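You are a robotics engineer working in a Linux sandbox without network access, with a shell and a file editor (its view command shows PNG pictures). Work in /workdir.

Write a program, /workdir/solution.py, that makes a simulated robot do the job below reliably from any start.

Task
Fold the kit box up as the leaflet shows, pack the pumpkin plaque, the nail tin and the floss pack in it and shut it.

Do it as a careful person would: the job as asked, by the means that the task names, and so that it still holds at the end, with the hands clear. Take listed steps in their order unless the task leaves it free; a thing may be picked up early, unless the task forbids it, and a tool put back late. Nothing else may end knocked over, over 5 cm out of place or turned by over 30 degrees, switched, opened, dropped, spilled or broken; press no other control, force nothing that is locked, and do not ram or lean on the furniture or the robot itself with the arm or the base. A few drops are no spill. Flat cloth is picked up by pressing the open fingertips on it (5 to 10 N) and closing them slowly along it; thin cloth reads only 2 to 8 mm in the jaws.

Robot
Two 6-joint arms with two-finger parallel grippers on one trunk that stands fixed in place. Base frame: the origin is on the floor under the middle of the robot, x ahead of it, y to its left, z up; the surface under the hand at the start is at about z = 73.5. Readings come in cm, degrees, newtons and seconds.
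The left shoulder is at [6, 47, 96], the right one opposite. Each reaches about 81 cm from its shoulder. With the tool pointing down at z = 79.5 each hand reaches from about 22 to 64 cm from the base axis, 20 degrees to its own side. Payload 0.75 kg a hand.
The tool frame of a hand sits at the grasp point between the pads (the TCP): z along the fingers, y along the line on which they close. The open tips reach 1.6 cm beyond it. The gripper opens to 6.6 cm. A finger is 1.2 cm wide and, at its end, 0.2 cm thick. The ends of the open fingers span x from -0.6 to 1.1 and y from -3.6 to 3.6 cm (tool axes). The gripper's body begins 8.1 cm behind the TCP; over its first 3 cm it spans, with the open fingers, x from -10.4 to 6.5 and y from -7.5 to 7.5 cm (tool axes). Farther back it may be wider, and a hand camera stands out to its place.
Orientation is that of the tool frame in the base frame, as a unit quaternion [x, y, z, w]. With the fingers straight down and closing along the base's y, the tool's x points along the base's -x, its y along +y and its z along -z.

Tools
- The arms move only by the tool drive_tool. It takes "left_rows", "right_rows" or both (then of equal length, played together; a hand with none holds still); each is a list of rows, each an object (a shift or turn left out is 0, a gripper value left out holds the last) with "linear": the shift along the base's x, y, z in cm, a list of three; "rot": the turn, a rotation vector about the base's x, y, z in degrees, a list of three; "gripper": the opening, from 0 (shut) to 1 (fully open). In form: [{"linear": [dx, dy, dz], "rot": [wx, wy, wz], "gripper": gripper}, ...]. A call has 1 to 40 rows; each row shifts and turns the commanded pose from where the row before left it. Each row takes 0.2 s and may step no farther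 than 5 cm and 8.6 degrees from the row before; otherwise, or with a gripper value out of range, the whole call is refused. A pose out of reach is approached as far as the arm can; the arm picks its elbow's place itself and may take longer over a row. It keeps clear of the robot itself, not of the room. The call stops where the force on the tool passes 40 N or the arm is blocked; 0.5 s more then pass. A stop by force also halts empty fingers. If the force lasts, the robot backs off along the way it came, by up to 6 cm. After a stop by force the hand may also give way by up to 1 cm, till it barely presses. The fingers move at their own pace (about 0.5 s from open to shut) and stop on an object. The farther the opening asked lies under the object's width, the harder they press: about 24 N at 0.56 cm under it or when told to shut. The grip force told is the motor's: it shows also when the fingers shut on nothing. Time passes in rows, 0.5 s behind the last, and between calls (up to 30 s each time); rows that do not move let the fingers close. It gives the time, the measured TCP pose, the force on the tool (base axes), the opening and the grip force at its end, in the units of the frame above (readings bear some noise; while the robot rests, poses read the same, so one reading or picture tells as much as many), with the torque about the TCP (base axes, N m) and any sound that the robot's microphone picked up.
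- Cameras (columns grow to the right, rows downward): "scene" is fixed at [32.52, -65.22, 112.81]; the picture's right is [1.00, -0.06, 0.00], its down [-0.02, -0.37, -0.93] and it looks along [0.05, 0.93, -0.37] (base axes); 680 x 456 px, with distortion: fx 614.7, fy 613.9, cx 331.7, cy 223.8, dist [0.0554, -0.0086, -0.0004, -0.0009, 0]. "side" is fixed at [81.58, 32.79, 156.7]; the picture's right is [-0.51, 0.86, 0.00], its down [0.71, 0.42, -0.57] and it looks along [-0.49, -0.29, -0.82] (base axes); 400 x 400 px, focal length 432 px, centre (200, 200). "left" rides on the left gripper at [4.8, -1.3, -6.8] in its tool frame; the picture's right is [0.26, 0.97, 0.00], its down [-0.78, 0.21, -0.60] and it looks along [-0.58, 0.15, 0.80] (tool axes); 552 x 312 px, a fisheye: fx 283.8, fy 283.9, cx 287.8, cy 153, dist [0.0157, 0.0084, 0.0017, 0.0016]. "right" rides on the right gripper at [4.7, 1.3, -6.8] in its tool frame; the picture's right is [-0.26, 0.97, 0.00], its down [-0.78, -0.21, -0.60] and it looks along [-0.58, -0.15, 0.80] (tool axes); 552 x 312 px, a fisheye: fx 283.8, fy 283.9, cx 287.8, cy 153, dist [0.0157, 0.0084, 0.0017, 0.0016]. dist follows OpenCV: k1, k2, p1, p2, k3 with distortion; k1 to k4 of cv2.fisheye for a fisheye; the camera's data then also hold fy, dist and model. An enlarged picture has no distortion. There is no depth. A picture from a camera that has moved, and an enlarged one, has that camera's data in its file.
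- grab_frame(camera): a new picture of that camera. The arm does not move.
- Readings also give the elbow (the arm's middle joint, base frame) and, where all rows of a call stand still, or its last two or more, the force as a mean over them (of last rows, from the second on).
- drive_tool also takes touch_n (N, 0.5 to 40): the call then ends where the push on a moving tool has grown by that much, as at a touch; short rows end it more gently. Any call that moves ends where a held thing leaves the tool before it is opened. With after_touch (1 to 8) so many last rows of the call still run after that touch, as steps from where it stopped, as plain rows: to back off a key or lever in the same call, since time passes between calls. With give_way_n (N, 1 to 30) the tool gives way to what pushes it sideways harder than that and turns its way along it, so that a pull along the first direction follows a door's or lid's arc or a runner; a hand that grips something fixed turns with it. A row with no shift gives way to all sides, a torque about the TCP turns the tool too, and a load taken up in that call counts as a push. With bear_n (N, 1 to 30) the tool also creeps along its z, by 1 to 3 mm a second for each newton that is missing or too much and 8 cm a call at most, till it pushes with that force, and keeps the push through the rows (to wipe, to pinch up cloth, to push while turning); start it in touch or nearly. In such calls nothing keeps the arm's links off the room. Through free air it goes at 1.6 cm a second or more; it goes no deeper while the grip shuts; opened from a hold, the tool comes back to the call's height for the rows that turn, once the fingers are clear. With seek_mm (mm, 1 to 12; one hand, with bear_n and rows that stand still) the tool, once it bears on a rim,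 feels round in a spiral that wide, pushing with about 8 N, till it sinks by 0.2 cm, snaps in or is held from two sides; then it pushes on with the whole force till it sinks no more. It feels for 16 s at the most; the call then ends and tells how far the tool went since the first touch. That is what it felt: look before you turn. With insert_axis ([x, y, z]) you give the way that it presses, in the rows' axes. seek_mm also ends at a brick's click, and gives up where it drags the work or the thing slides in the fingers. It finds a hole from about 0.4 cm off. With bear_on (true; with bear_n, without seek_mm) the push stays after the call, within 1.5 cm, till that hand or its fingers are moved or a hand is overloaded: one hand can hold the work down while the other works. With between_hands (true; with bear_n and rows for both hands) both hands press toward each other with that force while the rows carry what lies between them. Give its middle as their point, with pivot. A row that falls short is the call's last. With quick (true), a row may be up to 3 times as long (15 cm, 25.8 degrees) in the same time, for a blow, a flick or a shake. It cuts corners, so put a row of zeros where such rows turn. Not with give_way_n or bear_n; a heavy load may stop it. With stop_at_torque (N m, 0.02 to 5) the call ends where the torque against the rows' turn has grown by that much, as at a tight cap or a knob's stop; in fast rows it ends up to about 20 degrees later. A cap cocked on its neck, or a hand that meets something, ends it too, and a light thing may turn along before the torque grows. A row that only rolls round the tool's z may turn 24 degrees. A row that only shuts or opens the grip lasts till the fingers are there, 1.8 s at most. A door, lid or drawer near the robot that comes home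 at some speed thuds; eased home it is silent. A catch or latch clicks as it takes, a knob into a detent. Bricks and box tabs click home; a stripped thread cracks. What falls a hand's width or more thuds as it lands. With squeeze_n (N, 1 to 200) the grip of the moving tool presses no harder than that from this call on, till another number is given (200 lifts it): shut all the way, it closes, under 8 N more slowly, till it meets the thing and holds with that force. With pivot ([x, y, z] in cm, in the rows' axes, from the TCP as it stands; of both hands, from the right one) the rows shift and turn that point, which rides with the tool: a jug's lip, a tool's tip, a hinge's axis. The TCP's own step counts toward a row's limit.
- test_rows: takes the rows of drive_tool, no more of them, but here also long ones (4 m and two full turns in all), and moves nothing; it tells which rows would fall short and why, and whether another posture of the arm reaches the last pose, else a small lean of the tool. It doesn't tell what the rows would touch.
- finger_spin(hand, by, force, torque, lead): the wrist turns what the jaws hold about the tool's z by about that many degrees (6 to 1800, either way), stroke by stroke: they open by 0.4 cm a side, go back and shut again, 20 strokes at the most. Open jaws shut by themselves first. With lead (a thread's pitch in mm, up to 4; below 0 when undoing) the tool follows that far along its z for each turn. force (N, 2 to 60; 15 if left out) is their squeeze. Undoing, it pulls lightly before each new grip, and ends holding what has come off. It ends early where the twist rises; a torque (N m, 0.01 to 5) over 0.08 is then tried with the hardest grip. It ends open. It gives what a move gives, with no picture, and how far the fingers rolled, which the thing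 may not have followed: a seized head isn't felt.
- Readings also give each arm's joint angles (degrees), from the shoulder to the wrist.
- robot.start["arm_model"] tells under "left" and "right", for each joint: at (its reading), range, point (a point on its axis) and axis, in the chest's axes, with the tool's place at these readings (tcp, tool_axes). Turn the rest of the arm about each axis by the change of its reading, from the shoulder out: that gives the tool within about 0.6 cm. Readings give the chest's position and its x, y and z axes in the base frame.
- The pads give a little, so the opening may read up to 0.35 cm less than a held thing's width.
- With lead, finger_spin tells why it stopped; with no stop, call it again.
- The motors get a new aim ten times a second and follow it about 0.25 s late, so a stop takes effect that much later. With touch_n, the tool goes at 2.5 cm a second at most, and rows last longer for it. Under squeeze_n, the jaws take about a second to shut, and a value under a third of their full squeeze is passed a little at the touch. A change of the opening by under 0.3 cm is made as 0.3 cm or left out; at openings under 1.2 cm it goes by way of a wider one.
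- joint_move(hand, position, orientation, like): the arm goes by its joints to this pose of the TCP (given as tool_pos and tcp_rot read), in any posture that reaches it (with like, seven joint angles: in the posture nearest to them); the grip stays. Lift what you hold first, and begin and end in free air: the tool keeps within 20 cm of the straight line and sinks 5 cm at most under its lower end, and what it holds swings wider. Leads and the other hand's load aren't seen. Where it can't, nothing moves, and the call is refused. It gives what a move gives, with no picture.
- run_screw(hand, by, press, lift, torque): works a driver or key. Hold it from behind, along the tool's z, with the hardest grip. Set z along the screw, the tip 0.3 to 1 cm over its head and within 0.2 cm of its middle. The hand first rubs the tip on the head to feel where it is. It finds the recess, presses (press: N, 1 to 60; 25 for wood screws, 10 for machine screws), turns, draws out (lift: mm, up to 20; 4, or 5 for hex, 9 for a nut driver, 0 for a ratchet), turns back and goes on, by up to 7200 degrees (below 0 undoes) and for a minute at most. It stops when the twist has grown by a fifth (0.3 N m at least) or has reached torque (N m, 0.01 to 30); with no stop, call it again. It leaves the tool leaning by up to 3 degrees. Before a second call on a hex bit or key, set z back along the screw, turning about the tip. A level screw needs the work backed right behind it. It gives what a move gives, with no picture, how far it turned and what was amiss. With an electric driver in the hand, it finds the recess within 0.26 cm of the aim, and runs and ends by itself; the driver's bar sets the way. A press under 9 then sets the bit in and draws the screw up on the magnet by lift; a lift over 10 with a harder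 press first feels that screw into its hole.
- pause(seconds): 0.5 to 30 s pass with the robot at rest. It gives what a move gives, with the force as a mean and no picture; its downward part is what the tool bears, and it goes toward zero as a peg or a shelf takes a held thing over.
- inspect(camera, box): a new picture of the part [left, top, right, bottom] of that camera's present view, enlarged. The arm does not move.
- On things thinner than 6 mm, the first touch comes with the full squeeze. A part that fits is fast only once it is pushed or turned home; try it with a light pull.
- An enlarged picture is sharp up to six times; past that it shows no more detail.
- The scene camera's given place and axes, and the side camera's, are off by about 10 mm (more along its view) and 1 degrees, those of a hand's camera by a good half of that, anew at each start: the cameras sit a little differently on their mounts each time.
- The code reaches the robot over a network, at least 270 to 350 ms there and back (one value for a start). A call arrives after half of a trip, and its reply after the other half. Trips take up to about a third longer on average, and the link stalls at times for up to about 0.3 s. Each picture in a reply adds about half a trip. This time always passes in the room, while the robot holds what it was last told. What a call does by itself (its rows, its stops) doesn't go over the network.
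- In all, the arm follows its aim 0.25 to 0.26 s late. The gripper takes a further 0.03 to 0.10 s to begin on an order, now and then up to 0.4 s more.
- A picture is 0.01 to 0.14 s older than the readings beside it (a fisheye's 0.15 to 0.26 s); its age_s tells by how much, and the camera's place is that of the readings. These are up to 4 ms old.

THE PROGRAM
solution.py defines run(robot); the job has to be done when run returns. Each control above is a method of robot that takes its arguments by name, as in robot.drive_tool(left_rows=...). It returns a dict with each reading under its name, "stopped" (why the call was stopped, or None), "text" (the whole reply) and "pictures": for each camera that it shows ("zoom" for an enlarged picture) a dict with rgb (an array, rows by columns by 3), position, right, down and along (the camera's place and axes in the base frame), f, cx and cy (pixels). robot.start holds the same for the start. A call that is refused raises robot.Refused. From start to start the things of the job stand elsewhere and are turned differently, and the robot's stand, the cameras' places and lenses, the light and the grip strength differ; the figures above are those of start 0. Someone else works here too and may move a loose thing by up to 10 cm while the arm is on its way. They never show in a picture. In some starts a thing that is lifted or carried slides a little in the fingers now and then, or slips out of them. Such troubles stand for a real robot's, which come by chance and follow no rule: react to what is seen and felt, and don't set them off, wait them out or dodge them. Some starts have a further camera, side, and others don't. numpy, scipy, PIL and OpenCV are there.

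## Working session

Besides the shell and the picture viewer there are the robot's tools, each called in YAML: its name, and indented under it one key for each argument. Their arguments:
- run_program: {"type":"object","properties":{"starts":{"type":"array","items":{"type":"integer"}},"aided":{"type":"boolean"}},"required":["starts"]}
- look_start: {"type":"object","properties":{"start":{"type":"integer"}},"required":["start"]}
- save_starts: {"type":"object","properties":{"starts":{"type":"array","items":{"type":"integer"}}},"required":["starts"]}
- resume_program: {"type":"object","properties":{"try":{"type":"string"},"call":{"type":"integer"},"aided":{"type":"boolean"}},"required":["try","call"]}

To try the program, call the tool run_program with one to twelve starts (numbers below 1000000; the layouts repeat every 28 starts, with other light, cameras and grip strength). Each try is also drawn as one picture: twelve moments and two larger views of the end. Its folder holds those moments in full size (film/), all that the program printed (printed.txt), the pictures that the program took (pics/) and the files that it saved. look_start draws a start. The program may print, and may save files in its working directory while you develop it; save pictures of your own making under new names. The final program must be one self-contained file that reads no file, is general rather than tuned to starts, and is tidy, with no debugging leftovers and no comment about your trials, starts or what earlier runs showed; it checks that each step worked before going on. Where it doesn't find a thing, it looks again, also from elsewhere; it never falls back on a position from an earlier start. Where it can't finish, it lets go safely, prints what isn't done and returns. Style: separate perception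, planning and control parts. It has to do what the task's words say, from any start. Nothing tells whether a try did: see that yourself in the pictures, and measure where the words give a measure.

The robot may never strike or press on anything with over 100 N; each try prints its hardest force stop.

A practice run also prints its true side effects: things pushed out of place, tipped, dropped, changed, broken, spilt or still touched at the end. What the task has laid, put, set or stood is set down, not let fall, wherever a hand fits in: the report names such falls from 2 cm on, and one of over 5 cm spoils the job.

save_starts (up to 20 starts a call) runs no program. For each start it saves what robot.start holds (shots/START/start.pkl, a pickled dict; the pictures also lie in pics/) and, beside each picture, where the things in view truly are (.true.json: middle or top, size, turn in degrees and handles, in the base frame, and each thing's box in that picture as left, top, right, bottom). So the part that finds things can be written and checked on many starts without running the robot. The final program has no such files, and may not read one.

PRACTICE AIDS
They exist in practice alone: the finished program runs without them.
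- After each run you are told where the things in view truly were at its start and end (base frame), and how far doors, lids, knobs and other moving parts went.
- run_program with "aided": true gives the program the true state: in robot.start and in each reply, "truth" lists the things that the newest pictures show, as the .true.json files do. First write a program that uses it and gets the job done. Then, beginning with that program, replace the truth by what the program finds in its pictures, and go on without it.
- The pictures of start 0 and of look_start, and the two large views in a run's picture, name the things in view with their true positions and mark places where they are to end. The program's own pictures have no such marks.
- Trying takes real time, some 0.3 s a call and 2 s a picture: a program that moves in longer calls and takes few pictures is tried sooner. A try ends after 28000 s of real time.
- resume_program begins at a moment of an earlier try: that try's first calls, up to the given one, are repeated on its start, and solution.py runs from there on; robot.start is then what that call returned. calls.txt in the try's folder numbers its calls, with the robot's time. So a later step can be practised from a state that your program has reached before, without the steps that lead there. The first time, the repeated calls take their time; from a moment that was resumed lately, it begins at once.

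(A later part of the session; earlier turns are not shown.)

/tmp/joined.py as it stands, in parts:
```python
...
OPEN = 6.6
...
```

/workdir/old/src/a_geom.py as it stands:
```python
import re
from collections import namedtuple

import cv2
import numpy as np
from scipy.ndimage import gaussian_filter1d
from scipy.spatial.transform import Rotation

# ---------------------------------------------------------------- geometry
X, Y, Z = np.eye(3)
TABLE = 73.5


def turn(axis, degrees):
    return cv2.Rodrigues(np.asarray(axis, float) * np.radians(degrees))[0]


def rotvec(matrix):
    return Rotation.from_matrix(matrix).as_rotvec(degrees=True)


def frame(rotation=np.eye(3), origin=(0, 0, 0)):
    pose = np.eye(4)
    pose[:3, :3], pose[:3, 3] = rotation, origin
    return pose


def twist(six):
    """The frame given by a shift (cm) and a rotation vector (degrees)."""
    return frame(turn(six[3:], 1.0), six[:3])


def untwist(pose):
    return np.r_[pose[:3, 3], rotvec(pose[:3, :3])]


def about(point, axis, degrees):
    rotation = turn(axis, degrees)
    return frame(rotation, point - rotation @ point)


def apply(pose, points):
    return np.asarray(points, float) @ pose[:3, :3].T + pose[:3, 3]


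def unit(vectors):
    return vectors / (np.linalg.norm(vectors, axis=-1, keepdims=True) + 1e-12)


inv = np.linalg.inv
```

```bash
cd /workdir && for s in 2 6 10 0; do echo "== $s"; awk '/TRACE front/{n++} n==1' runs/085_start$s/log.txt | head -23 | grep -v " l \[.* 8\.[0-9] [01]\.[0-9]\]" | sed -E 's/ +/ /g; s/-0\.0/0/g; s/0\.0/0/g' | cut -c1-130; done; ls runs/085_start11/film; sed -n '462,466p' runs/085_start11/calls.txt | cut -c1-150
```

```text
== 2
475 TRACE front top inner left side right side left front ear right front ear m1.4 m0.9
481 r [3.1 -11.6 0.8] F -1 -1 1 | 0 0 33 86 82 92 90 | [0 0 0]
482 r [3.1 -6.4 3.6] F -1 -2 1 | 25 1 37 86 82 92 90 | [0 0 0]
483 r [2.7 2.0 5.5] F 0 -5 20 | 91 15 94 86 82 95 92 | [0 0 0]
484 l [0.2 4.9 6.9] F -2 1 1 | 91 15 94 86 82 100 94 | [0 0 0]
485 l [-0.1 4.6 4.5] F -3 2 2 | 91 15 97 86 82 100 94 | [0 0 0]
486 l [-0.1 4.1 3.5] F 0 2 4 | 91 15 111 86 83 94 91 | [0 0 0]
487 l [-0.1 3.4 2.7] F -4 11 8 | 89 26 113 86 84 90 89 | [0 0 0]
488 l [-0.1 2.6 2.1] F -2 9 4 | 89 38 113 86 86 90 90 | [0 -0.2 0]
489 l [-0.1 2.0 1.9] F -2 10 5 | 89 45 114 87 86 90 90 | [-0.1 -0.3 1.0]
490 l [-0.3 1.3 1.7] F -2 7 3 | 90 54 115 87 87 90 90 | [-0.1 -0.4 1.0]
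491 l [-0.7 0.4 1.6] F -0 5 1 | 90 71 109 88 88 90 90 | [-0.3 -0.5 1.0]
492 SOUND click, click
492 l [-0.8 0.3 1.6] F -2 12 5 | 90 80 100 89 89 90 90 | [-0.4 -0.7 2.0]
493 l [-0.1 3.9 2.5] F 2 -1 -2 | 90 80 99 89 89 90 90 | [-0.4 -0.7 2.0]
494 r [2.4 2.0 4.9] F -2 -5 23 | 90 82 98 89 89 90 90 | [-0.4 -0.7 2.0]
495 r [2.4 2.0 4.8] F 3 4 27 | 90 89 91 89 89 90 90 | [-0.4 -0.7 2.0]
496 l [0 7.8 10.1] F 1 -0 -3 | 90 91 90 89 89 90 90 | [-0.4 -0.7 2.0]
497 r [3.0 -3.0 10.6] F 3 4 -2 | 90 90 89 89 89 90 90 | [-0.4 -0.7 2.0]
500 left fr=84/90 e [0 0.3 -0.5] 0.72/237/79 OFF rbe79/66 lbe79/68
== 6
474 TRACE front top inner left side right side left front ear right front ear m2.4 m3.0
480 r [3.2 -11.4 1.3] F -2 -2 2 | 0 0 40 81 83 89 89 | [0 0 0]
481 r [2.3 -4.5 4.6] F 0 -0 -2 | 2 -1 41 81 83 89 89 | [0 0 0]
482 r [0.2 2.4 3.1] F -1 -2 8 | 2 -1 41 81 92 89 90 | [0 0 0]
483 l [0.1 4.9 7.0] F -2 2 1 | 2 -1 41 81 92 89 90 | [0 0 0]
484 l [0 4.7 4.2] F -2 0 1 | 2 -1 41 81 92 89 90 | [0 0 0]
485 l [-0.6 3.9 3.3] F -2 2 2 | 2 -1 41 81 92 89 90 | [0 0 0]
486 l [-1.0 2.6 2.3] F -2 4 2 | 2 -1 41 81 92 89 90 | [0 0 0]
487 l [-0.5 2.3 2.0] F -5 10 4 | 2 -1 41 81 92 89 90 | [0.3 -0.2 1.0]
488 l [-0.1 2.0 1.8] F -5 13 6 | 2 -1 41 81 92 89 90 | [0.5 -0.3 1.0]
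489 l [0.1 1.8 1.6] F -5 15 6 | 2 -1 41 81 92 89 90 | [0.7 -0.4 1.0]
490 l [0.4 1.7 1.5] F -5 16 7 | 2 -1 41 81 92 89 90 | [0.9 -0.6 2.0]
491 l [0.5 1.6 1.6] F -4 20 8 | 2 -1 41 81 92 89 90 | [0.9 -0.6 2.0]
492 l [0.6 1.4 1.5] F -2 23 6 | 2 -1 41 81 92 89 90 | [1.0 -0.7 2.0]
493 l [0 4.0 2.2] F 3 -3 -2 | 2 -1 41 81 83 89 89 | [1.0 -0.7 2.0]
494 r [0.3 1.6 1.3] F -0 1 2 | 0 -1 31 81 83 89 89 | [1.0 -0.8 3.0]
495 r [0.2 1.1 0.5] F 2 4 16 | 2 -4 15 81 83 89 89 | [0.8 -0.8 3.0]
496 l [-0.1 8.1 9.9] F 3 -3 -2 | 2 -4 14 81 83 89 89 | [0.8 -0.8 3.0]
497 r [2.8 -2.8 10.7] F 4 4 -2 | 2 -1 29 81 80 89 89 | [1.1 -1.0 3.0]
504 left fr=3/2 in=19/29 to=6/-1 e [0.1 0.1 0.3] 0.33/102/1 0.83/524/18 0.83/785/29 OFF lbe76/66
== 10
436 TRACE front top inner left side right side left front ear right front ear m1.8 m1.0
442 r [3.4 -11.8 0.7] F -2 -4 2 | ? 0 29 82 83 89 89 | [0.1 -0.1 0]
443 r [2.9 -6.5 3.2] F -1 -2 1 | 29 1 30 82 83 89 89 | [0.1 -0.1 0]
444 r [2.7 2.2 5.8] F 0 -6 19 | 94 30 62 81 82 118 127 | [0.1 -0.1 0]
445 l [0.2 5.3 6.8] F -2 1 2 | 94 33 59 82 82 119 124 | [0.1 -0.1 0]
446 STOP stopped in row 6 (left hand): the force on the tool passed its limit at 40 N (the readings are from after the 
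446 WITHDRAW Trouble('a move fell short: stopped in row 6 (left hand): the force on the tool passed its limit at 40 N (the reading
459 left fr=53/52 in=40/34 to=7/15 e [0 -0.1 0.9] 0.73/316/50 0.71/583/58 0.72/936/60
461 left ls=80/81 e [0.1 0 0.7] 0.75/278/72 OFF to7/15
465 left ls=80/81 lfe=89/91 e [0.1 0 0.8] 0.88/274/4 0.83/596/17 OFF to7/15
467 left ls=80/81 lbe=77/76 e [0 0 1.1] 0.91/268/10 OFF to7/15
469 left rs=80/82 e [0.1 0 0.8] 0.75/344/52 OFF to7/15
473 left rs=81/82 rfe=88/89 e [0 0 0.6] 0.78/355/4 0.77/617/12 OFF to7/15
475 left rs=81/82 rbe=78/77 e [-0.1 0.1 1.2] 0.85/312/13
484 press5 m2.6 ls=86/84 e [-0.1 0 0.8] 0.75/334/43 OFF to7/15
486 left rs=81/82 e [0 -0.1 1.0] 0.85/292/71 OFF to7/15
486 place [35.6 25.8 -0.7] -> [37.1 21.8 -0.7] 0.2 -> 2.0 
493 lead3 m2.0 e [0.1 -0.1 0.6] 0.79/269/99 OFF to7/15
496 right e [0 0.1 0.4] 0.80/245/99 OFF to7/15
499 left in=38/34 e [0 -0.1 0.5] 0.83/286/58 OFF to7/15
== 0
444 TRACE front top inner left side right side left front ear right front ear m3.7 m3.2
450 r [3.4 -10.9 1.8] F -2 -1 2 | 0 1 52 83 82 90 89 | [0 0 0]
451 r [2.4 -3.8 5.5] F -1 -0 -2 | -0 0 53 83 82 90 89 | [0 0 0]
452 r [0.5 1.9 3.5] F -3 -8 12 | -0 -0 54 83 90 90 89 | [0 0 0]
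453 l [0.2 5.1 7.0] F -2 1 1 | 0 -0 51 83 92 90 87 | [0.2 0.2 0]
454 l [-0.3 4.5 4.3] F -2 1 1 | 0 -0 51 83 92 90 87 | [0.2 0.2 0]
455 l [-0.9 3.7 3.3] F -1 2 2 | 0 -0 51 83 92 90 87 | [0.2 0.2 0]
456 l [-1.4 2.0 2.4] F -1 0 3 | 0 -0 51 83 92 90 87 | [0.2 0.2 0]
457 l [-1.6 1.0 2.1] F -2 2 2 | 0 -0 51 83 92 90 87 | [0.2 0.2 0]
458 l [-1.7 0.5 1.9] F -7 8 6 | 0 -0 51 83 92 88 87 | [0.3 0.2 0]
459 l [-1.4 0.4 1.9] F -7 10 9 | 0 -0 51 83 92 88 87 | [0.5 0.2 0]
460 l [-1.1 0.2 1.9] F -7 13 10 | 1 -0 51 83 92 88 87 | [0.8 0 0]
461 l [-1.0 0.1 1.9] F -8 16 10 | 1 -0 51 83 92 87 87 | [0.9 -0.1 0]
462 l [-0.9 0.1 1.9] F -6 20 12 | 1 -0 51 83 92 87 87 | [1.0 -0.1 0]
463 l [-0.2 3.9 2.5] F 4 -1 -2 | 1 -0 51 83 92 87 87 | [1.0 -0.1 0]
464 r [1.4 1.7 3.3] F -4 -7 19 | 0 -0 51 83 92 87 87 | [1.0 0 0]
465 r [1.3 1.6 3.3] F -3 -4 27 | 0 -0 51 83 92 87 87 | [1.0 0 0]
466 l [-0.1 7.9 10.1] F 4 -1 -1 | 0 -0 51 83 92 87 87 | [1.0 0 0]
467 r [2.7 -2.9 10.8] F 3 4 -3 | 0 -0 51 83 83 87 87 | [1.3 0 0]
474 left fr=-1/0 in=38/51 to=12/0 e [0 -0.1 0] 0.75/328/18 0.82/671/46 0.83/996/76
00_0s.png
01_50s.png
02_94s.png
03_148s.png
04_214s.png
05_313s.png
06_435s.png
07_602s.png
08_834s.png
09_979s.png
10_1147s.png
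11_1323s.png
462 1237.0 s drive_tool
463 1239.4 s drive_tool
464 1244.8 s drive_tool
465 1249.9 s drive_tool
466 1250.2 s grab_frame
```

View /workdir/runs/085_start11/film.png

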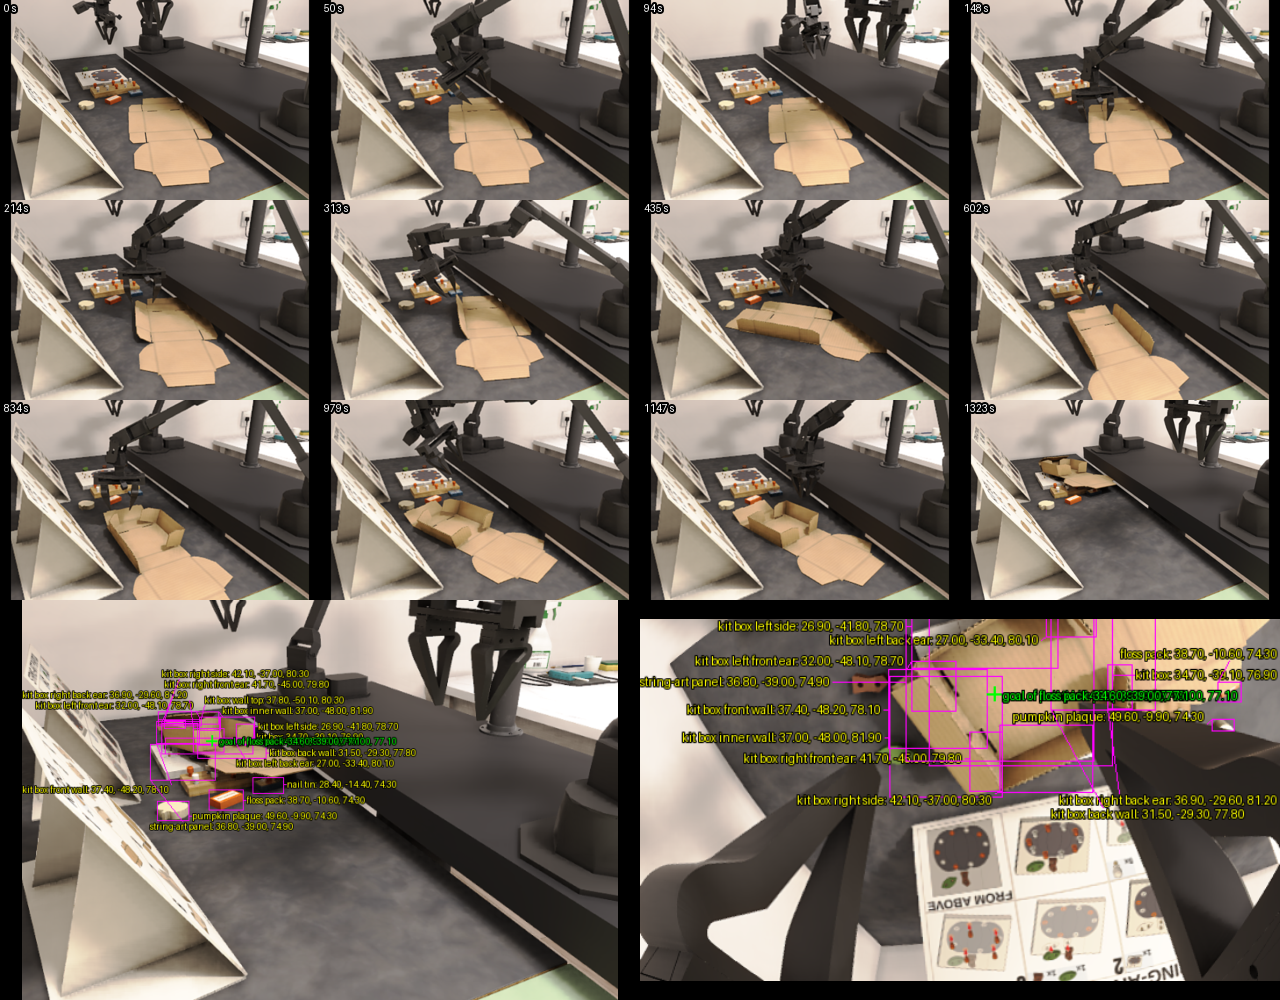

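```bash
cd /workdir
f(){ sed -E 's/ +/ /g; s/-0\.0/0/g; s/0\.0/0/g' | cut -c1-${1:-125}; }
echo "== 24"; awk '$1>=46 && $1<=372' runs/085_start24/log.txt | grep -v STOP | f 110 | head -32; echo "== 6"; awk '$1>=835' runs/085_start6/log.txt | grep -v STOP| f 110| head -14; echo "== 10"; awk '$1>=735' runs/085_start10/log.txt | grep -v "^[0-9]* *[lr] \["| f 130 | tail -22; grep FAIL runs/085_start10/log.txt | cut -c200-
```

```text
== 24
59 SETUP [29.5 25.0 -17.8] [0 0.1 -1.2] [0.1 0.2 -3.2] [-0.2 0.2 -2.2] 142s
59 place [29.5 25.0 -17.8] -> [32.5 17.0 -17.8] -1.5 -> 1.0 -2.4
67 slide5 m2.5 e [0 0 -0.2] 1.00/350/99
88 scoop3 m1.0 rs=22/22 e [0 -0.1 0] 1.00/273/78
99 hoist3 m0.7 rs=35/35 e [0.1 0 0.3] 0.99/386/77
99 place [30.4 18.3 -16.6] -> [27.4 20.3 -16.6] 0 -> 0.2 -6.2
109 press19 m0 rs=59/60 e [0.1 0 0.4] 0.93/273/85
109 place [29.1 18.9 -16.4] -> [30.6 18.9 71.6] -0.2 -> 3.3 2.7
109 route left [1.9 1.6 0.3 -0.5 -1.1 -1.6 -2.1 -2.1 -1.6 -0.6 -0.8 -0.5 -3.8]
116 lead12 m-3.8 e [0.1 0 0.1] 0.98/213/99
126 press21 m3.3 rs=74/76 e [-0.1 0 0.3] 0.90/198/41
136 press20 m3.4 rs=82/83 e [0 0 -0.1] 0.93/253/51
158 scoop3 m2.6 ls=20/20 e [0 -0.1 -0.2] 0.93/306/65
169 hoist3 m2.8 ls=30/28 e [0 -0.1 0] 0.97/271/49
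180 hoist3 m2.7 ls=33/32 e [0 -0.1 0.2] 0.96/277/56
185 WITHDRAW Trouble('a move fell short: stopped in row 2 (left hand): the force on the tool passed its limit 
190 press20 m2.2 ls=38/34 e [-0.1 -0.1 0.6] 0.98/246/45
200 press19 m2.2 ls=78/79 e [-0.1 0 0.1] 0.87/220/56 OFF lbe0/-26
210 press20 m1.9 ls=83/85 e [-0.1 -0.1 0.5] 0.88/234/62 OFF lbe0/-6
210 place [31.5 25.3 80.7] -> [34.5 23.3 -7.3] -4.0 -> 2.8 2.8
217 lead13 m0.9 e [-0.1 0 -0.1] 0.76/243/99 OFF ls83/73
235 WITHDRAW Trouble('a move fell short: stopped in row 3 (left hand): the force on the tool passed its limit 
240 scoop3 m2.8 in=8/8 e [0 -0.2 -0.5] 0.80/366/28 OFF ls83/73
251 hoist3 m2.8 in=19/21 e [0.1 -0.1 -0.5] 0.75/362/12 OFF ls83/73
262 hoist3 m2.8 in=31/32 e [0.1 -0.1 0.1] 0.75/362/38 OFF ls83/73
264 left ls=72/73 e [0.1 0 0] 0.91/322/65
273 press13 m1.6 ls=72/73 lfe=25/24 e [0 -0.1 0] 0.92/343/19
282 press13 m3.6 ls=69/70 lfe=38/39 e [0.1 -0.2 0.4] 0.88/323/17
292 press19 m4.8 ls=63/64 lfe=73/74 e [0.1 -0.1 0.3] 0.87/332/16
300 press5 m2.7 ls=72/73 e [0 0 0.3] 0.88/341/60
309 press13 m2.1 ls=72/74 lbe=24/23 e [0 0 -0.5] 0.90/314/18
318 press13 m2.7 ls=72/74 lbe=37/36 e [-0.1 0 0.5] 0.88/245/18
== 6
841 scoop3 m3.6 rw=22/24 e [0 0.1 -0.3] 0.84/335/14
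852 hoist3 m3.5 rw=36/38 e [0 0.1 0.3] 0.78/284/30 OFF lw101/95
862 press19 m1.9 rw=63/66 e [0 0.1 0.1] 0.88/252/29 OFF lw101/95
862 place [39.3 3.7 35.3] -> [42.3 5.7 35.3] 0.6 -> 3.1 3.0
869 lead3 m4.0 e [0 0 0.3] 0.71/196/99
876 WITHDRAW Trouble('a move fell short: stopped in row 6 (left hand): the force on the tool passed its limit 
881 press22 m3.1 rw=66/70 e [0.2 0.1 0.7] 0.84/288/35
891 press22 m3.3 rw=67/69 e [0 0.1 0.1] 0.86/239/38
901 press22 m1.3 rw=67/69 e [-0.1 0 0.2] 0.83/236/38
901 place [40.3 2.8 44.3] -> [41.8 4.8 36.3] -0.4 -> 2.9 2.9
908 lead2 m2.3 e [0 0.1 0.2] 0.71/176/99
918 press22 m2.8 rw=67/70 e [-0.1 0.1 -0.4] 0.84/235/40
918 place [40.6 3.6 41.8] -> [42.1 5.6 33.8] 0.4 -> 3.0 3.0
925 lead2 m3.0 e [0 0.1 -0.6] 0.76/214/99
== 10
772 find pumpkin plaque None 
774 find pumpkin plaque [0 0.7 -1.3] 0.8
776 find pumpkin plaque [0.2 0 -0.3] 0.9
776 haul pumpkin plaque left 1.3 w 5.3 lean 0 [37.3 11.9 -175.0] -> [47.9 27.8 86.9]
778 left e [0 0.2 0.5] 0.69/209/99
780 find pumpkin plaque [0.1 -0.1 1.7] 0.6
780 TRACE
791 find pumpkin plaque [-0.2 0 4.7] 0.9
791 haul nail tin left 1.4 w 3.8 lean 15.0 [23.2 -1.2 11.0] -> [28.0 8.0 0]
794 find nail tin [0.6 0.1 1.7] 0.5
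794 TRACE
804 find nail tin [0.3 0 0.7] 0.6
804 haul nail tin left 2.5 w 3.8 lean 0 [27.7 8.2 0] -> [45.0 22.1 86.8]
806 left e [0 0.1 0.4] 0.73/222/99
808 find nail tin [0 0 3.7] 0.6
808 TRACE
818 find nail tin [-0.2 0.2 0.7] 0.5
818 place [47.7 24.5 -3.3] -> [49.2 24.5 -3.3] 0.5 -> 1.7 
825 lead2 m1.8 e [0 0 0] 0.67/279/99
825 haul floss pack left 2.1 w 3.4 lean 0 [32.3 1.1 25.0] -> [51.4 21.4 86.3]
825 FAIL ValueError('zero-size array to reduction operation minimum which has no identity') [('experiment', 2036), ('work', 1904),
825 WITHDRAW ValueError('zero-size array to reduction operation minimum which has no identity')
serve', 1741), ('g', 1955), ('observe', 1673), ('look_from', 1613), ('travel', 1482), ('g', 1956), ('<lambda>', 2025), ('margin', 1145), ('_amin', 47)]
```

```bash
cd /workdir && f(){ sed -E 's/ +/ /g; s/-0\.0/0/g; s/0\.0/0/g; s/ e \[[^]]*\]//; s/ [01]\.[0-9][0-9]\/[0-9]+\/[-0-9]+//g' | cut -c1-${1:-125}; }
echo "== 24"; awk '$1>=319' runs/085_start24/log.txt | grep -v STOP | f 90 | tr '\n' ';'; echo; echo "== 2"; awk '$1>=46 && $1<=160' runs/085_start2/log.txt | grep -v STOP| sed -E 's/ +/ /g' | cut -c1-130 | head -12; echo "== 0"; awk '$1>=46 && $1<=444' runs/085_start0/log.txt | f 80 | tr '\n' ';'
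```

```text
== 24
328 press19 m3.2 ls=63/64 lbe=72/71;330 left rs=80/81;330 place [38.0 24.9 -1.2] -> [30.5 18.9 46.8] -0.4 -> 2.4 -1.1;332 WITHDRAW Trouble("a move fell short: row 2 (row 2: the arm would meet the robot's body;339 lead8 m-0.7;339 place [38.1 24.8 -1.4] -> [30.6 18.8 46.6] -0.2 -> 2.4 -1.0;341 WITHDRAW Trouble("a move fell short: row 2 (row 2: the arm would meet the robot's body;348 lead8 m-0.6;348 place [38.1 24.8 -1.4] -> [30.6 18.8 46.6] -0.2 -> 2.4 -1.0;350 WITHDRAW Trouble("a move fell short: row 2 (row 2: the arm would meet the robot's body;357 lead8 m-0.6;366 press13 m-0.2 rs=82/83 rfe=25/25;375 press14 m2.0 rs=82/83 rfe=40/41;387 press18 m3.6 rs=70/70 rfe=73/74;396 press12 m1.8 rs=82/84 rbe=24/23;405 press14 m3.0 rs=82/83 rbe=40/39;405 place [36.0 23.9 9.7] -> [36.0 17.9 41.7] 0.3 -> 2.1 2.0;405 route left [5.4 5.4 5.4 5.4 6.5 7.7 9.1 10.7 10.3 8.5 6.8 5.1 3.8 3.0 2.1 -0.1 -0.9 -1;412 lead6 m-1.0;422 press18 m2.0 rs=68/68 rbe=77/76;424 left ls=63/63 lfe=68/69;434 press20 m2.0 ls=72/73 lfe=58/58;444 press20 m3.8 ls=61/61 lfe=80/81;454 press20 m5.2 ls=60/60 lfe=90/90;456 left rs=69/68 rfe=72/74;466 press20 m5.0 rs=67/68 rfe=88/90;468 left ls=59/60;476 press5 m2.2 ls=73/74;484 press5 m3.6 ls=73/74;492 press5 m3.8 ls=73/74;492 FAIL Trouble('the left side does not stay folded') [('experiment', 2036), ('work', 190;492 WITHDRAW Trouble('the left side does not stay folded');
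== 2
46 SETUP [27.8 21.1 -23.8] [0.1 -0.1 -1.2] [0.0 0.0 -3.2] [-0.2 0.1 -1.2] 126s
46 place [27.8 21.1 -23.8] -> [24.8 19.1 -23.8] -0.9 -> -0.4 -7.7
55 slide3 m0.8 e [0.0 0.2 -0.8] 0.93/240/99
55 place [25.0 18.9 -24.7] -> [25.0 18.9 -24.7] -0.4 -> -0.4 -7.4
75 scoop3 m-0.4 rs=15/15 e [0.1 0.0 -0.2] 0.97/204/49
75 place [24.8 18.9 -25.0] -> [24.8 18.9 -25.0] -0.5 -> -0.5 -7.5
86 hoist3 m-0.5 rs=29/28 e [0.2 -0.0 -0.6] 0.95/222/61
86 place [24.1 19.5 -25.5] -> [25.6 17.5 -25.5] -1.3 -> -0.2 -6.7
100 WITHDRAW Trouble('the box is not as expected')
105 slide2 m0.3 e [0.2 -0.1 0.1] 0.05/10/99 0.12/35/99 0.06/36/1 0.14/142/4 0.96/219/99
105 place [25.6 17.5 -25.8] -> [25.6 17.5 -25.8] -0.2 -> -0.2 -6.6
116 hoist3 m-0.2 rs=40/39 e [0.2 -0.0 -0.6] 0.95/229/65
== 0
46 SETUP [44.4 12.6 -6.7] [-0.1 0 -1.3] [-0.1 0.2 0.7] [-0.1 0.1 -2.3] 116s;68 scoop3 m0.9 ls=18/19;68 place [45.3 12.3 -6.1] -> [39.3 12.3 -6.1] 0.2 -> 3.0 2.1;76 slide5 m5.0;87 hoist3 m2.8 ls=30/31;97 press20 m2.5 ls=61/62;104 STOP stopped in row 7 (left hand): the held thing left the tool; the command;108 press21 m1.2 ls=72/74;108 place [44.2 11.5 -5.3] -> [36.7 15.5 34.7] -0.3 -> 5.9 5.7;115 lead6 m2.0;121 STOP stopped in row 8 (left hand): the held thing left the tool; the command;126 press20 m5.9 ls=78/80;136 press20 m6.3 ls=81/84;158 scoop3 m6.3 rs=20/21;169 hoist3 m6.3 rs=32/32;179 press20 m6.1 rs=61/61;189 press21 m6.1 rs=76/76;199 press19 m6.1 rs=81/82;199 place [35.8 15.3 33.8] -> [40.3 21.3 -30.2] -2.4 -> 6.0 6.0;206 lead9 m1.2;227 scoop3 m6.0 in=3/21;247 scoop3 m6.1 in=24/34;258 hoist3 m6.2 in=44/53;260 left ls=79/80 OFF in44/53;269 press13 m5.1 ls=83/84 lfe=26/25 OFF in44/53;278 press14 m5.7 ls=82/84 lfe=43/42 OFF in44/53;288 press18 m6.0 ls=74/76 lfe=76/77 OFF in44/53;297 press13 m5.9 ls=83/85 lbe=23/22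;306 press14 m4.4 ls=83/85 lbe=40/40;316 press18 m6.6 ls=75/76 lbe=77/76;318 left rs=80/81;327 press14 m5.9 rs=80/82 rfe=24/25 OFF in44/52;336 press14 m6.5 rs=80/80 rfe=40/41 OFF in44/52;346 press18 m3.4 rs=70/70 rfe=74/75 OFF lfe76/62 in44/52;357 press12 m1.2 rs=82/82 rbe=25/24 OFF lfe76/62;366 press14 m3.3 rs=82/82 rbe=37/37 OFF lfe76/62;377 press19 m4.0 rs=71/72 rbe=77/77 OFF lbe77/60 lfe76/62;379 left ls=75/76 lfe=61/62 OFF lbe77/60 in44/52;389 press20 m4.9 ls=70/72 lfe=91/92 OFF lbe77/60 in44/52;391 left rs=71/72 rfe=73/75 OFF lbe77/60 in44/52;391 place [41.5 23.7 -46.2] -> [41.5 19.7 17.8] -1.3 -> 5.2 2.4;398 lead9 m-0.5 OFF lbe77/60 in44/52;411 press20 m5.2 rs=67/68 rfe=88/89 OFF lbe77/60 in44/52;413 left ls=71/72 OFF lbe77/60 in44/52;421 press5 m6.0 ls=84/85 OFF lbe77/60 in44/52;423 left rs=67/68 OFF lbe77/60 in44/52;431 press5 m5.2 rs=81/82 OFF lbe77/60 in44/52;431 place [41.5 20 18.7] -> [40 16.0 -5.3] -3.5 -> 3.2 ;438 lead4 m4.6 OFF lbe77/60 in44/52;441 right OFF lbe77/60 in44/52;444 left in=49/52 OFF lbe77/60;444 TRACE front top inner left side right side left front ear right front ear m3;
```

```bash
cd /workdir && wc -l src/*.py tools/*.py && cat src/a_geom.py src/b_model.py src/b_robot.py
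```

```text
    92 src/a_geom.py
   108 src/b_model.py
    93 src/b_robot.py
   127 src/c_view.py
   167 src/d_fit.py
    57 src/d_items.py
    46 src/d_room.py
    88 src/e_calib.py
   171 src/f_strokes.py
   146 src/f_strokes2.py
   171 src/g_plan.py
   146 src/h_ctrl.py
   179 src/i_crew.py
   122 src/j_look.py
   208 src/k_job.py
    25 tools/cam.py
    55 tools/dev.py
    21 tools/dry.py
    58 tools/e.py
     5 tools/ed.py
    34 tools/lay.py
     6 tools/lib.py
    12 tools/mk.py
    10 tools/mont.py
    21 tools/off.py
    24 tools/t_old.py
    14 tools/vw.py
  2206 total
"""Fold the kit box up, pack the pumpkin plaque, the nail tin and the floss pack in it, and shut it.

Lengths are in cm, angles in degrees, forces in N. The parts, in order: geometry, perception, planning,
control, and the job that ties them together.
"""
import copy
import itertools
import re
from collections import namedtuple

import cv2
import numpy as np
from numpy.linalg import inv, norm
from scipy import ndimage
from scipy.spatial.transform import Rotation

# ================================================================ geometry
X, Y, Z = np.eye(3)
TABLE = 73.5


def cos(degrees):
    return np.cos(np.radians(degrees))


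def sin(degrees):
    return np.sin(np.radians(degrees))


def heading(y, x):
    return np.degrees(np.arctan2(y, x))


def unit(vectors):
    return vectors / (norm(vectors, axis=-1, keepdims=True) + 1e-12)


def turn(axis, degrees):
    vectors = np.asarray(axis, float) * np.radians(degrees)[..., None]
    return Rotation.from_rotvec(vectors.reshape(-1, 3)).as_matrix().reshape(vectors.shape + (3,))


def rotvec(matrix):
    return Rotation.from_matrix(matrix).as_rotvec(degrees=True)


def frame(rotation=np.eye(3), origin=(0, 0, 0)):
    pose = np.zeros(np.broadcast_shapes(rotation.shape[:-2], np.shape(origin)[:-1]) + (4, 4))
    pose[..., :3, :3], pose[..., :3, 3], pose[..., 3, 3] = rotation, origin, 1
    return pose


def apply(pose, points):
    return np.einsum('...ij,...j->...i', pose[..., :3, :3], np.asarray(points, float)) + pose[..., :3, 3]


def twist(six):
    """The frame given by a shift and a rotation vector."""
    return frame(turn(six[3:], 1.0), six[:3])


def untwist(pose):
    return np.r_[pose[:3, 3], rotvec(pose[:3, :3])]


def about(point, axis, degrees):
    rotation = turn(axis, degrees)
    return frame(rotation, point - rotation @ point)


def shifted(pose, shift):
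    return frame(origin=shift) @ pose


def lying(place, height=TABLE):
    """The level frame at a place (x, y, yaw)."""
    x, y, yaw = np.moveaxis(np.asarray(place, float), -1, 0)
    return frame(turn(Z, yaw), np.stack([x, y, 0 * x + height], -1))


def place_of(pose):
    return np.array([pose[0, 3], pose[1, 3], heading(pose[1, 0], pose[0, 0])])


def grid(*ranges):
    return np.stack(np.meshgrid(*ranges, indexing='ij'), -1).astype(float)


def block_distance(pose, half, points):
    """Signed distance of the points from a cuboid of these half sizes that hangs from the origin of a frame."""
    beyond = np.abs(apply(inv(pose), points) + half[2] * Z) - half
    return norm(np.maximum(beyond, 0), axis=-1) + np.minimum(beyond.max(-1), 0)


# ---------------------------------------------------------------- the kit box
# Box frame: origin in the middle of the base, at half the card's thickness; y points to the lid.
HALF_CARD = 0.15
BOX_LEVEL = TABLE + HALF_CARD


class Panel:
    """A stiff piece of the blank; hinge, outward direction and outline are given for the flat blank."""

    def __init__(self, parent, hinge, outward, outline):
        self.parent = parent
        self.hinge, self.outward = np.r_[hinge, 0.0], np.r_[outward, 0.0]
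        self.axis = np.cross(self.outward, Z)
        corners = np.array(outline, float)
        self.corners = corners if cv2.contourArea(corners.astype(np.float32), True) > 0 else corners[::-1]
        self.outline = np.c_[self.corners, np.zeros(len(corners))]
        self.depth = np.max((corners - hinge) @ outward)
        self.frame = frame(np.column_stack([-self.outward, np.cross(Z, -self.outward), Z]), self.hinge)

    def holds(self, xy):
        a, b = self.corners, np.roll(self.corners, -1, 0)
        x, y = xy[:, :1], xy[:, 1:2]
        crossing = a[:, 0] + (y - a[:, 1]) * (b[:, 0] - a[:, 0]) / (b[:, 1] - a[:, 1] + 1e-12)
        return (((a[:, 1] > y) != (b[:, 1] > y)) & (x < crossing)).sum(1) % 2 == 1


def mirrored(half):
    return half + [(-x, y) for x, y in half[::-1]]


def make_panels():
    panels = {
        'base': Panel(None, (0, 0), (1, 0), mirrored([(7.65, -7.65), (7.65, 7.65)])),
        'front': Panel('base', (0, -7.65), (0, -1), mirrored([(7.8, -7.65), (7.8, -12.96)])),
        'top': Panel('front', (0, -12.96), (0, -1), mirrored([(7.35, -12.96), (7.33, -13.64)])),
        'inner': Panel('top', (0, -13.64), (0, -1), mirrored(
            [(7.33, -13.64), (7.08, -18.62), (5.99, -18.62), (5.7, -18.9), (2.7, -18.9), (2.4, -18.62)])),
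        'back': Panel('base', (0, 7.65), (0, 1), mirrored([(7.67, 7.65), (7.67, 12.95)])),
        'lid': Panel('back', (0, 12.95), (0, 1), mirrored([(7.28, 12.95), (7.28, 27.2)])),
        'flap': Panel('lid', (0, 27.2), (0, 1), mirrored([(6.72, 27.2), (5.6, 31.62)])),
    }
    panels['inner'].depth = 4.98
    side = [(7.65, -7.35), (12.97, -7.35), (12.97, 7.35), (7.65, 7.35)]
    ear = [(8.0, 7.35), (12.78, 7.35), (12.78, 11.2), (11.8, 13.21), (8.0, 13.21)]
    wing = [(7.28, 13.44), (8.12, 13.62), (8.96, 14.15), (9.93, 15.18), (10.88, 16.62), (11.73, 18.32),
            (11.73, 24.75), (7.28, 26.48)]
    for name, s in (('left', -1), ('right', 1)):
        panels[name + ' side'] = Panel('base', (7.65 * s, 0), (s, 0), np.multiply(side, (s, 1)))
        panels[name + ' wing'] = Panel('lid', (7.14 * s, 21.5), (s, 0), np.multiply(wing, (s, 1)))
        for end, t in (('front', -1), ('back', 1)):
            panels[f'{name} {end} ear'] = Panel(
                name + ' side', (12.8 * s, 7.35 * t), (0, t), np.multiply(ear, (s, t)))
    return panels


PANELS = make_panels()
HINGES = list(PANELS)[1:]
SIDES, EARS, WINGS = ([name for name in PANELS if name.endswith(kind)] for kind in ('side', 'ear', 'wing'))
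FRONT_EARS, BACK_EARS = EARS[::2], EARS[1::2]
SLOTS = [Panel('base', (0, 0), (1, 0), np.multiply([(2.36, -7.23), (6.04, -7.23), (6.04, -6.77), (2.36, -6.77)], (s, 1)))
         for s in (-1, 1)]
FLAT = dict.fromkeys(HINGES, 0.0)


def panel_frames(angles):
    """For each panel, the frame that takes its flat coordinates to the box frame."""
    frames = {'base': np.eye(4)}
    rotations = turn([PANELS[name].axis for name in HINGES], np.array([angles[name] for name in HINGES]))
    for name, rotation in zip(HINGES, rotations):
        panel = PANELS[name]
        frames[name] = frames[panel.parent] @ frame(rotation, panel.hinge - rotation @ panel.hinge)
    return frames


def panel_outlines(angles):
    return [apply(pose, PANELS[name].outline) for name, pose in panel_frames(angles).items()]


def moved_by(*hinges):
    """Numbers of the panels that turn with these hinges."""
    names = list(hinges)
    for name, panel in PANELS.items():
        if panel.parent in names:
            names.append(name)
    return [list(PANELS).index(name) for name in names]


def make_borders(spacing=0.4):
    """Points along the panels' borders: panel number, flat position, outward normal, and whether it is a cut."""
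    parts = []
    for owner, corners in list(enumerate(p.corners for p in PANELS.values())) + [(0, s.corners[::-1]) for s in SLOTS]:
        for a, b in zip(corners, np.roll(corners, -1, 0)):
            count = int(norm(b - a) / spacing)
            xy = a + np.outer((np.arange(count) + 0.5) / max(count, 1), b - a)
            normal = unit(np.array([b[1] - a[1], a[0] - b[0], 0]))
            beyond = xy + 0.12 * normal[:2]
            cut = ~np.any([p.holds(beyond) for p in PANELS.values()], 0) | np.any([s.holds(beyond) for s in SLOTS], 0)
            parts.append((np.full(count, owner), np.c_[xy, np.zeros(count)], np.tile(normal, (count, 1)), cut))
    return [np.concatenate(column) for column in zip(*parts)]


BORDER_OWNER, BORDER_POINT, BORDER_NORMAL, BORDER_CUT = make_borders()


def border_frames(frames):
    return np.array(list(frames.values()))[BORDER_OWNER]


# ---------------------------------------------------------------- the arms
# A hand's pose is that of the frame between the fingers' ends, with the tool's axes.
SIGN = {'left': -1, 'right': 1}
UPPER_ARM, UPPER_BEND, FOREARM, WRIST_TO_TCP = 30.59, 11.23, 30.0, 20.0
BEAM_EDGE, BEAM_TOP, BEAM_BOTTOM, FOOT_RADIUS = 17.0, 82.5, 77.5, 11.0
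ENDS = frame(origin=(0.36, 0, 1.41))
OPEN = 6.6


def shoulder(side):
    return np.array([6.0, -47.0 * SIGN[side], 96.0])


def links(side, q):
    """Axes of the six joints, a point on each, and the hand's pose."""
    s, top, q = SIGN[side], shoulder(side), np.moveaxis(q, -1, 0)
    swing = turn(Z, s * q[0])
    forearm = swing @ turn(Y, q[1] + q[2])
    rolled = forearm @ turn(Z, s * q[3])
    hand = rolled @ turn(Y, q[4]) @ turn(Z, s * q[5])
    elbow = top + (swing @ turn(Y, q[1] + UPPER_BEND))[..., 2] * UPPER_ARM
    wrist = elbow + forearm[..., 2] * FOREARM
    axes = [s * Z, swing[..., 1], swing[..., 1], s * forearm[..., 2], rolled[..., 1], s * hand[..., 2]]
    return axes, [top, top, elbow, wrist, wrist, wrist], frame(hand, wrist + hand[..., 2] * WRIST_TO_TCP) @ ENDS


def joint_angles(side, hand):
    """The joints for a pose of the hand; beyond reach, those of the stretched arm."""
    s = SIGN[side]
    x, y, z = np.moveaxis(apply(hand @ inv(ENDS), -WRIST_TO_TCP * Z) - shoulder(side), -1, 0)
    span, swing, slant = np.sqrt(x * x + y * y + z * z), heading(y, x), heading(np.hypot(x, y), z)
    rise, drop = (np.degrees(np.arccos(np.clip((a * a + span * span - b * b) / (2 * a * span), -1, 1)))
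                  for a, b in ((UPPER_ARM, FOREARM), (FOREARM, UPPER_ARM)))
    rest = turn(Y, -slant - drop) @ turn(Z, -swing) @ hand[..., :3, :3]
    roll, spin = heading(rest[..., 1, 2], rest[..., 0, 2]), heading(rest[..., 2, 1], -rest[..., 2, 0])
    bend = np.degrees(np.arccos(np.clip(rest[..., 2, 2], -1, 1)))
    return np.stack([s * swing, slant - rise - UPPER_BEND, rise + drop + UPPER_BEND, s * roll, bend, s * spin], -1)


def sag(q, shoulder_give, elbow_give):
    """How far the arm's weight bends its joints, from what they give with the arm stretched out."""
    forearm = sin(q[..., 1] + q[..., 2])
    whole = (UPPER_ARM * sin(q[..., 1] + UPPER_BEND) + FOREARM * forearm) / 50
    return np.stack([shoulder_give * whole, elbow_give * forearm], -1) @ np.eye(6)[1:3]


def downward(yaw=0.0, lean=0.0, toward=0.0):
    """The hand's axes: fingers down and closing along y turned by yaw, then leant, the wrist toward that heading."""
    return turn(turn(Z, toward)[..., 1], lean) @ turn(Z, yaw) @ np.diag([-1.0, 1, -1])


def both_sides(balls):
    return np.array([(x, s * y, z, radius) for x, y, z, radius in balls for s in ((-1, 1) if y else (1,))])


def hand_balls(opening):
    """Balls (x, y, z, radius) that hold the hand's outermost parts."""
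    y = opening / 2
    return both_sides([(0, y + 0.2, -0.4, 0.4), (0, y + 0.8, -2, 0.8), (-0.3, y + 1.4, -4.5, 1.4),
                       (-0.4, y + 2.1, -8, 2.2), (0, 5.8, -11.4, 2.0), (-8.8, 0, -12, 2.6), (4.6, 0.7, -9.4, 2.2),
                       (0, 0, -15, 4.2), (0, 0, -21.4, 4.5)])


GUARDED_BALLS = both_sides([(-0.2, 3.2, -2.7, 2.5), (-0.2, 3.3, -7.0, 3.8), (-0.3, 4.3, -10.3, 4.3),
                            (-9.4, 1.1, -12.1, 3.2), (-6.0, 0, -13.0, 3.0), (4.6, 1.1, -9.4, 2.4), (2.9, 0, -13.2, 3.4)])


def leeway(side, q, least_bend):
    """How far the arm is from its joints' ends, its singular poses and the room it keeps round the robot; about in cm."""
    centres = apply(links(side, q)[2][..., None, :, :], GUARDED_BALLS[:, :3])
    ahead, above = centres[..., 0] - BEAM_EDGE, centres[..., 2] - BEAM_TOP
    beam = np.hypot(np.maximum(ahead, 0), np.maximum(above, 0)) + np.minimum(np.maximum(ahead, above), 0)
    foot = norm((centres - shoulder(side))[..., :2], axis=-1) - FOOT_RADIUS
    joints = np.minimum(q - (-170, -100, 26, -160, least_bend, -170), (170, 68, 172, 160, 122, 170) - q) / 4
    return np.minimum(joints.min(-1), (np.minimum(beam, foot) - GUARDED_BALLS[:, 3]).min(-1) - 0.6)


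def finger_hull(sign, opening):
    depth = np.linspace(0, 8.5, 7)[:, None]
    edges = [((-0.5, 0, 0), (-0.36, 0.06, -1)), ((0.5, 0, 0), (0.25, 0.06, -1)),
             ((-0.5, 0.2, 0), (-0.36, 0.5, -1)), ((0.5, 0.2, 0), (0.25, 0.5, -1))]
    return (np.vstack([start + depth * way for start, way in edges]) + Y * opening / 2) * (1, sign, 1)


def finger_outline():
    """Points on the open fingers' outline near their ends, as the hand's camera sees it, and its direction there."""
    depth, across = np.linspace(0.3, 2.5, 8)[:, None], np.linspace(-0.3, 0.3, 4)[:, None]
    far, near = np.array([-0.35, 0.095, -1]), np.array([0.197, 0.45, -1])
    points = np.vstack([depth * far - 0.485 * X, across * X, depth * near + (0.485, 0.2, 0)]) + 3.26 * Y
    ways = np.vstack([0 * depth - far, 0 * across + X, 0 * depth + near])
    return np.vstack([points, points * (1, -1, 1)]), np.vstack([ways, ways * (-1, 1, -1)])
```

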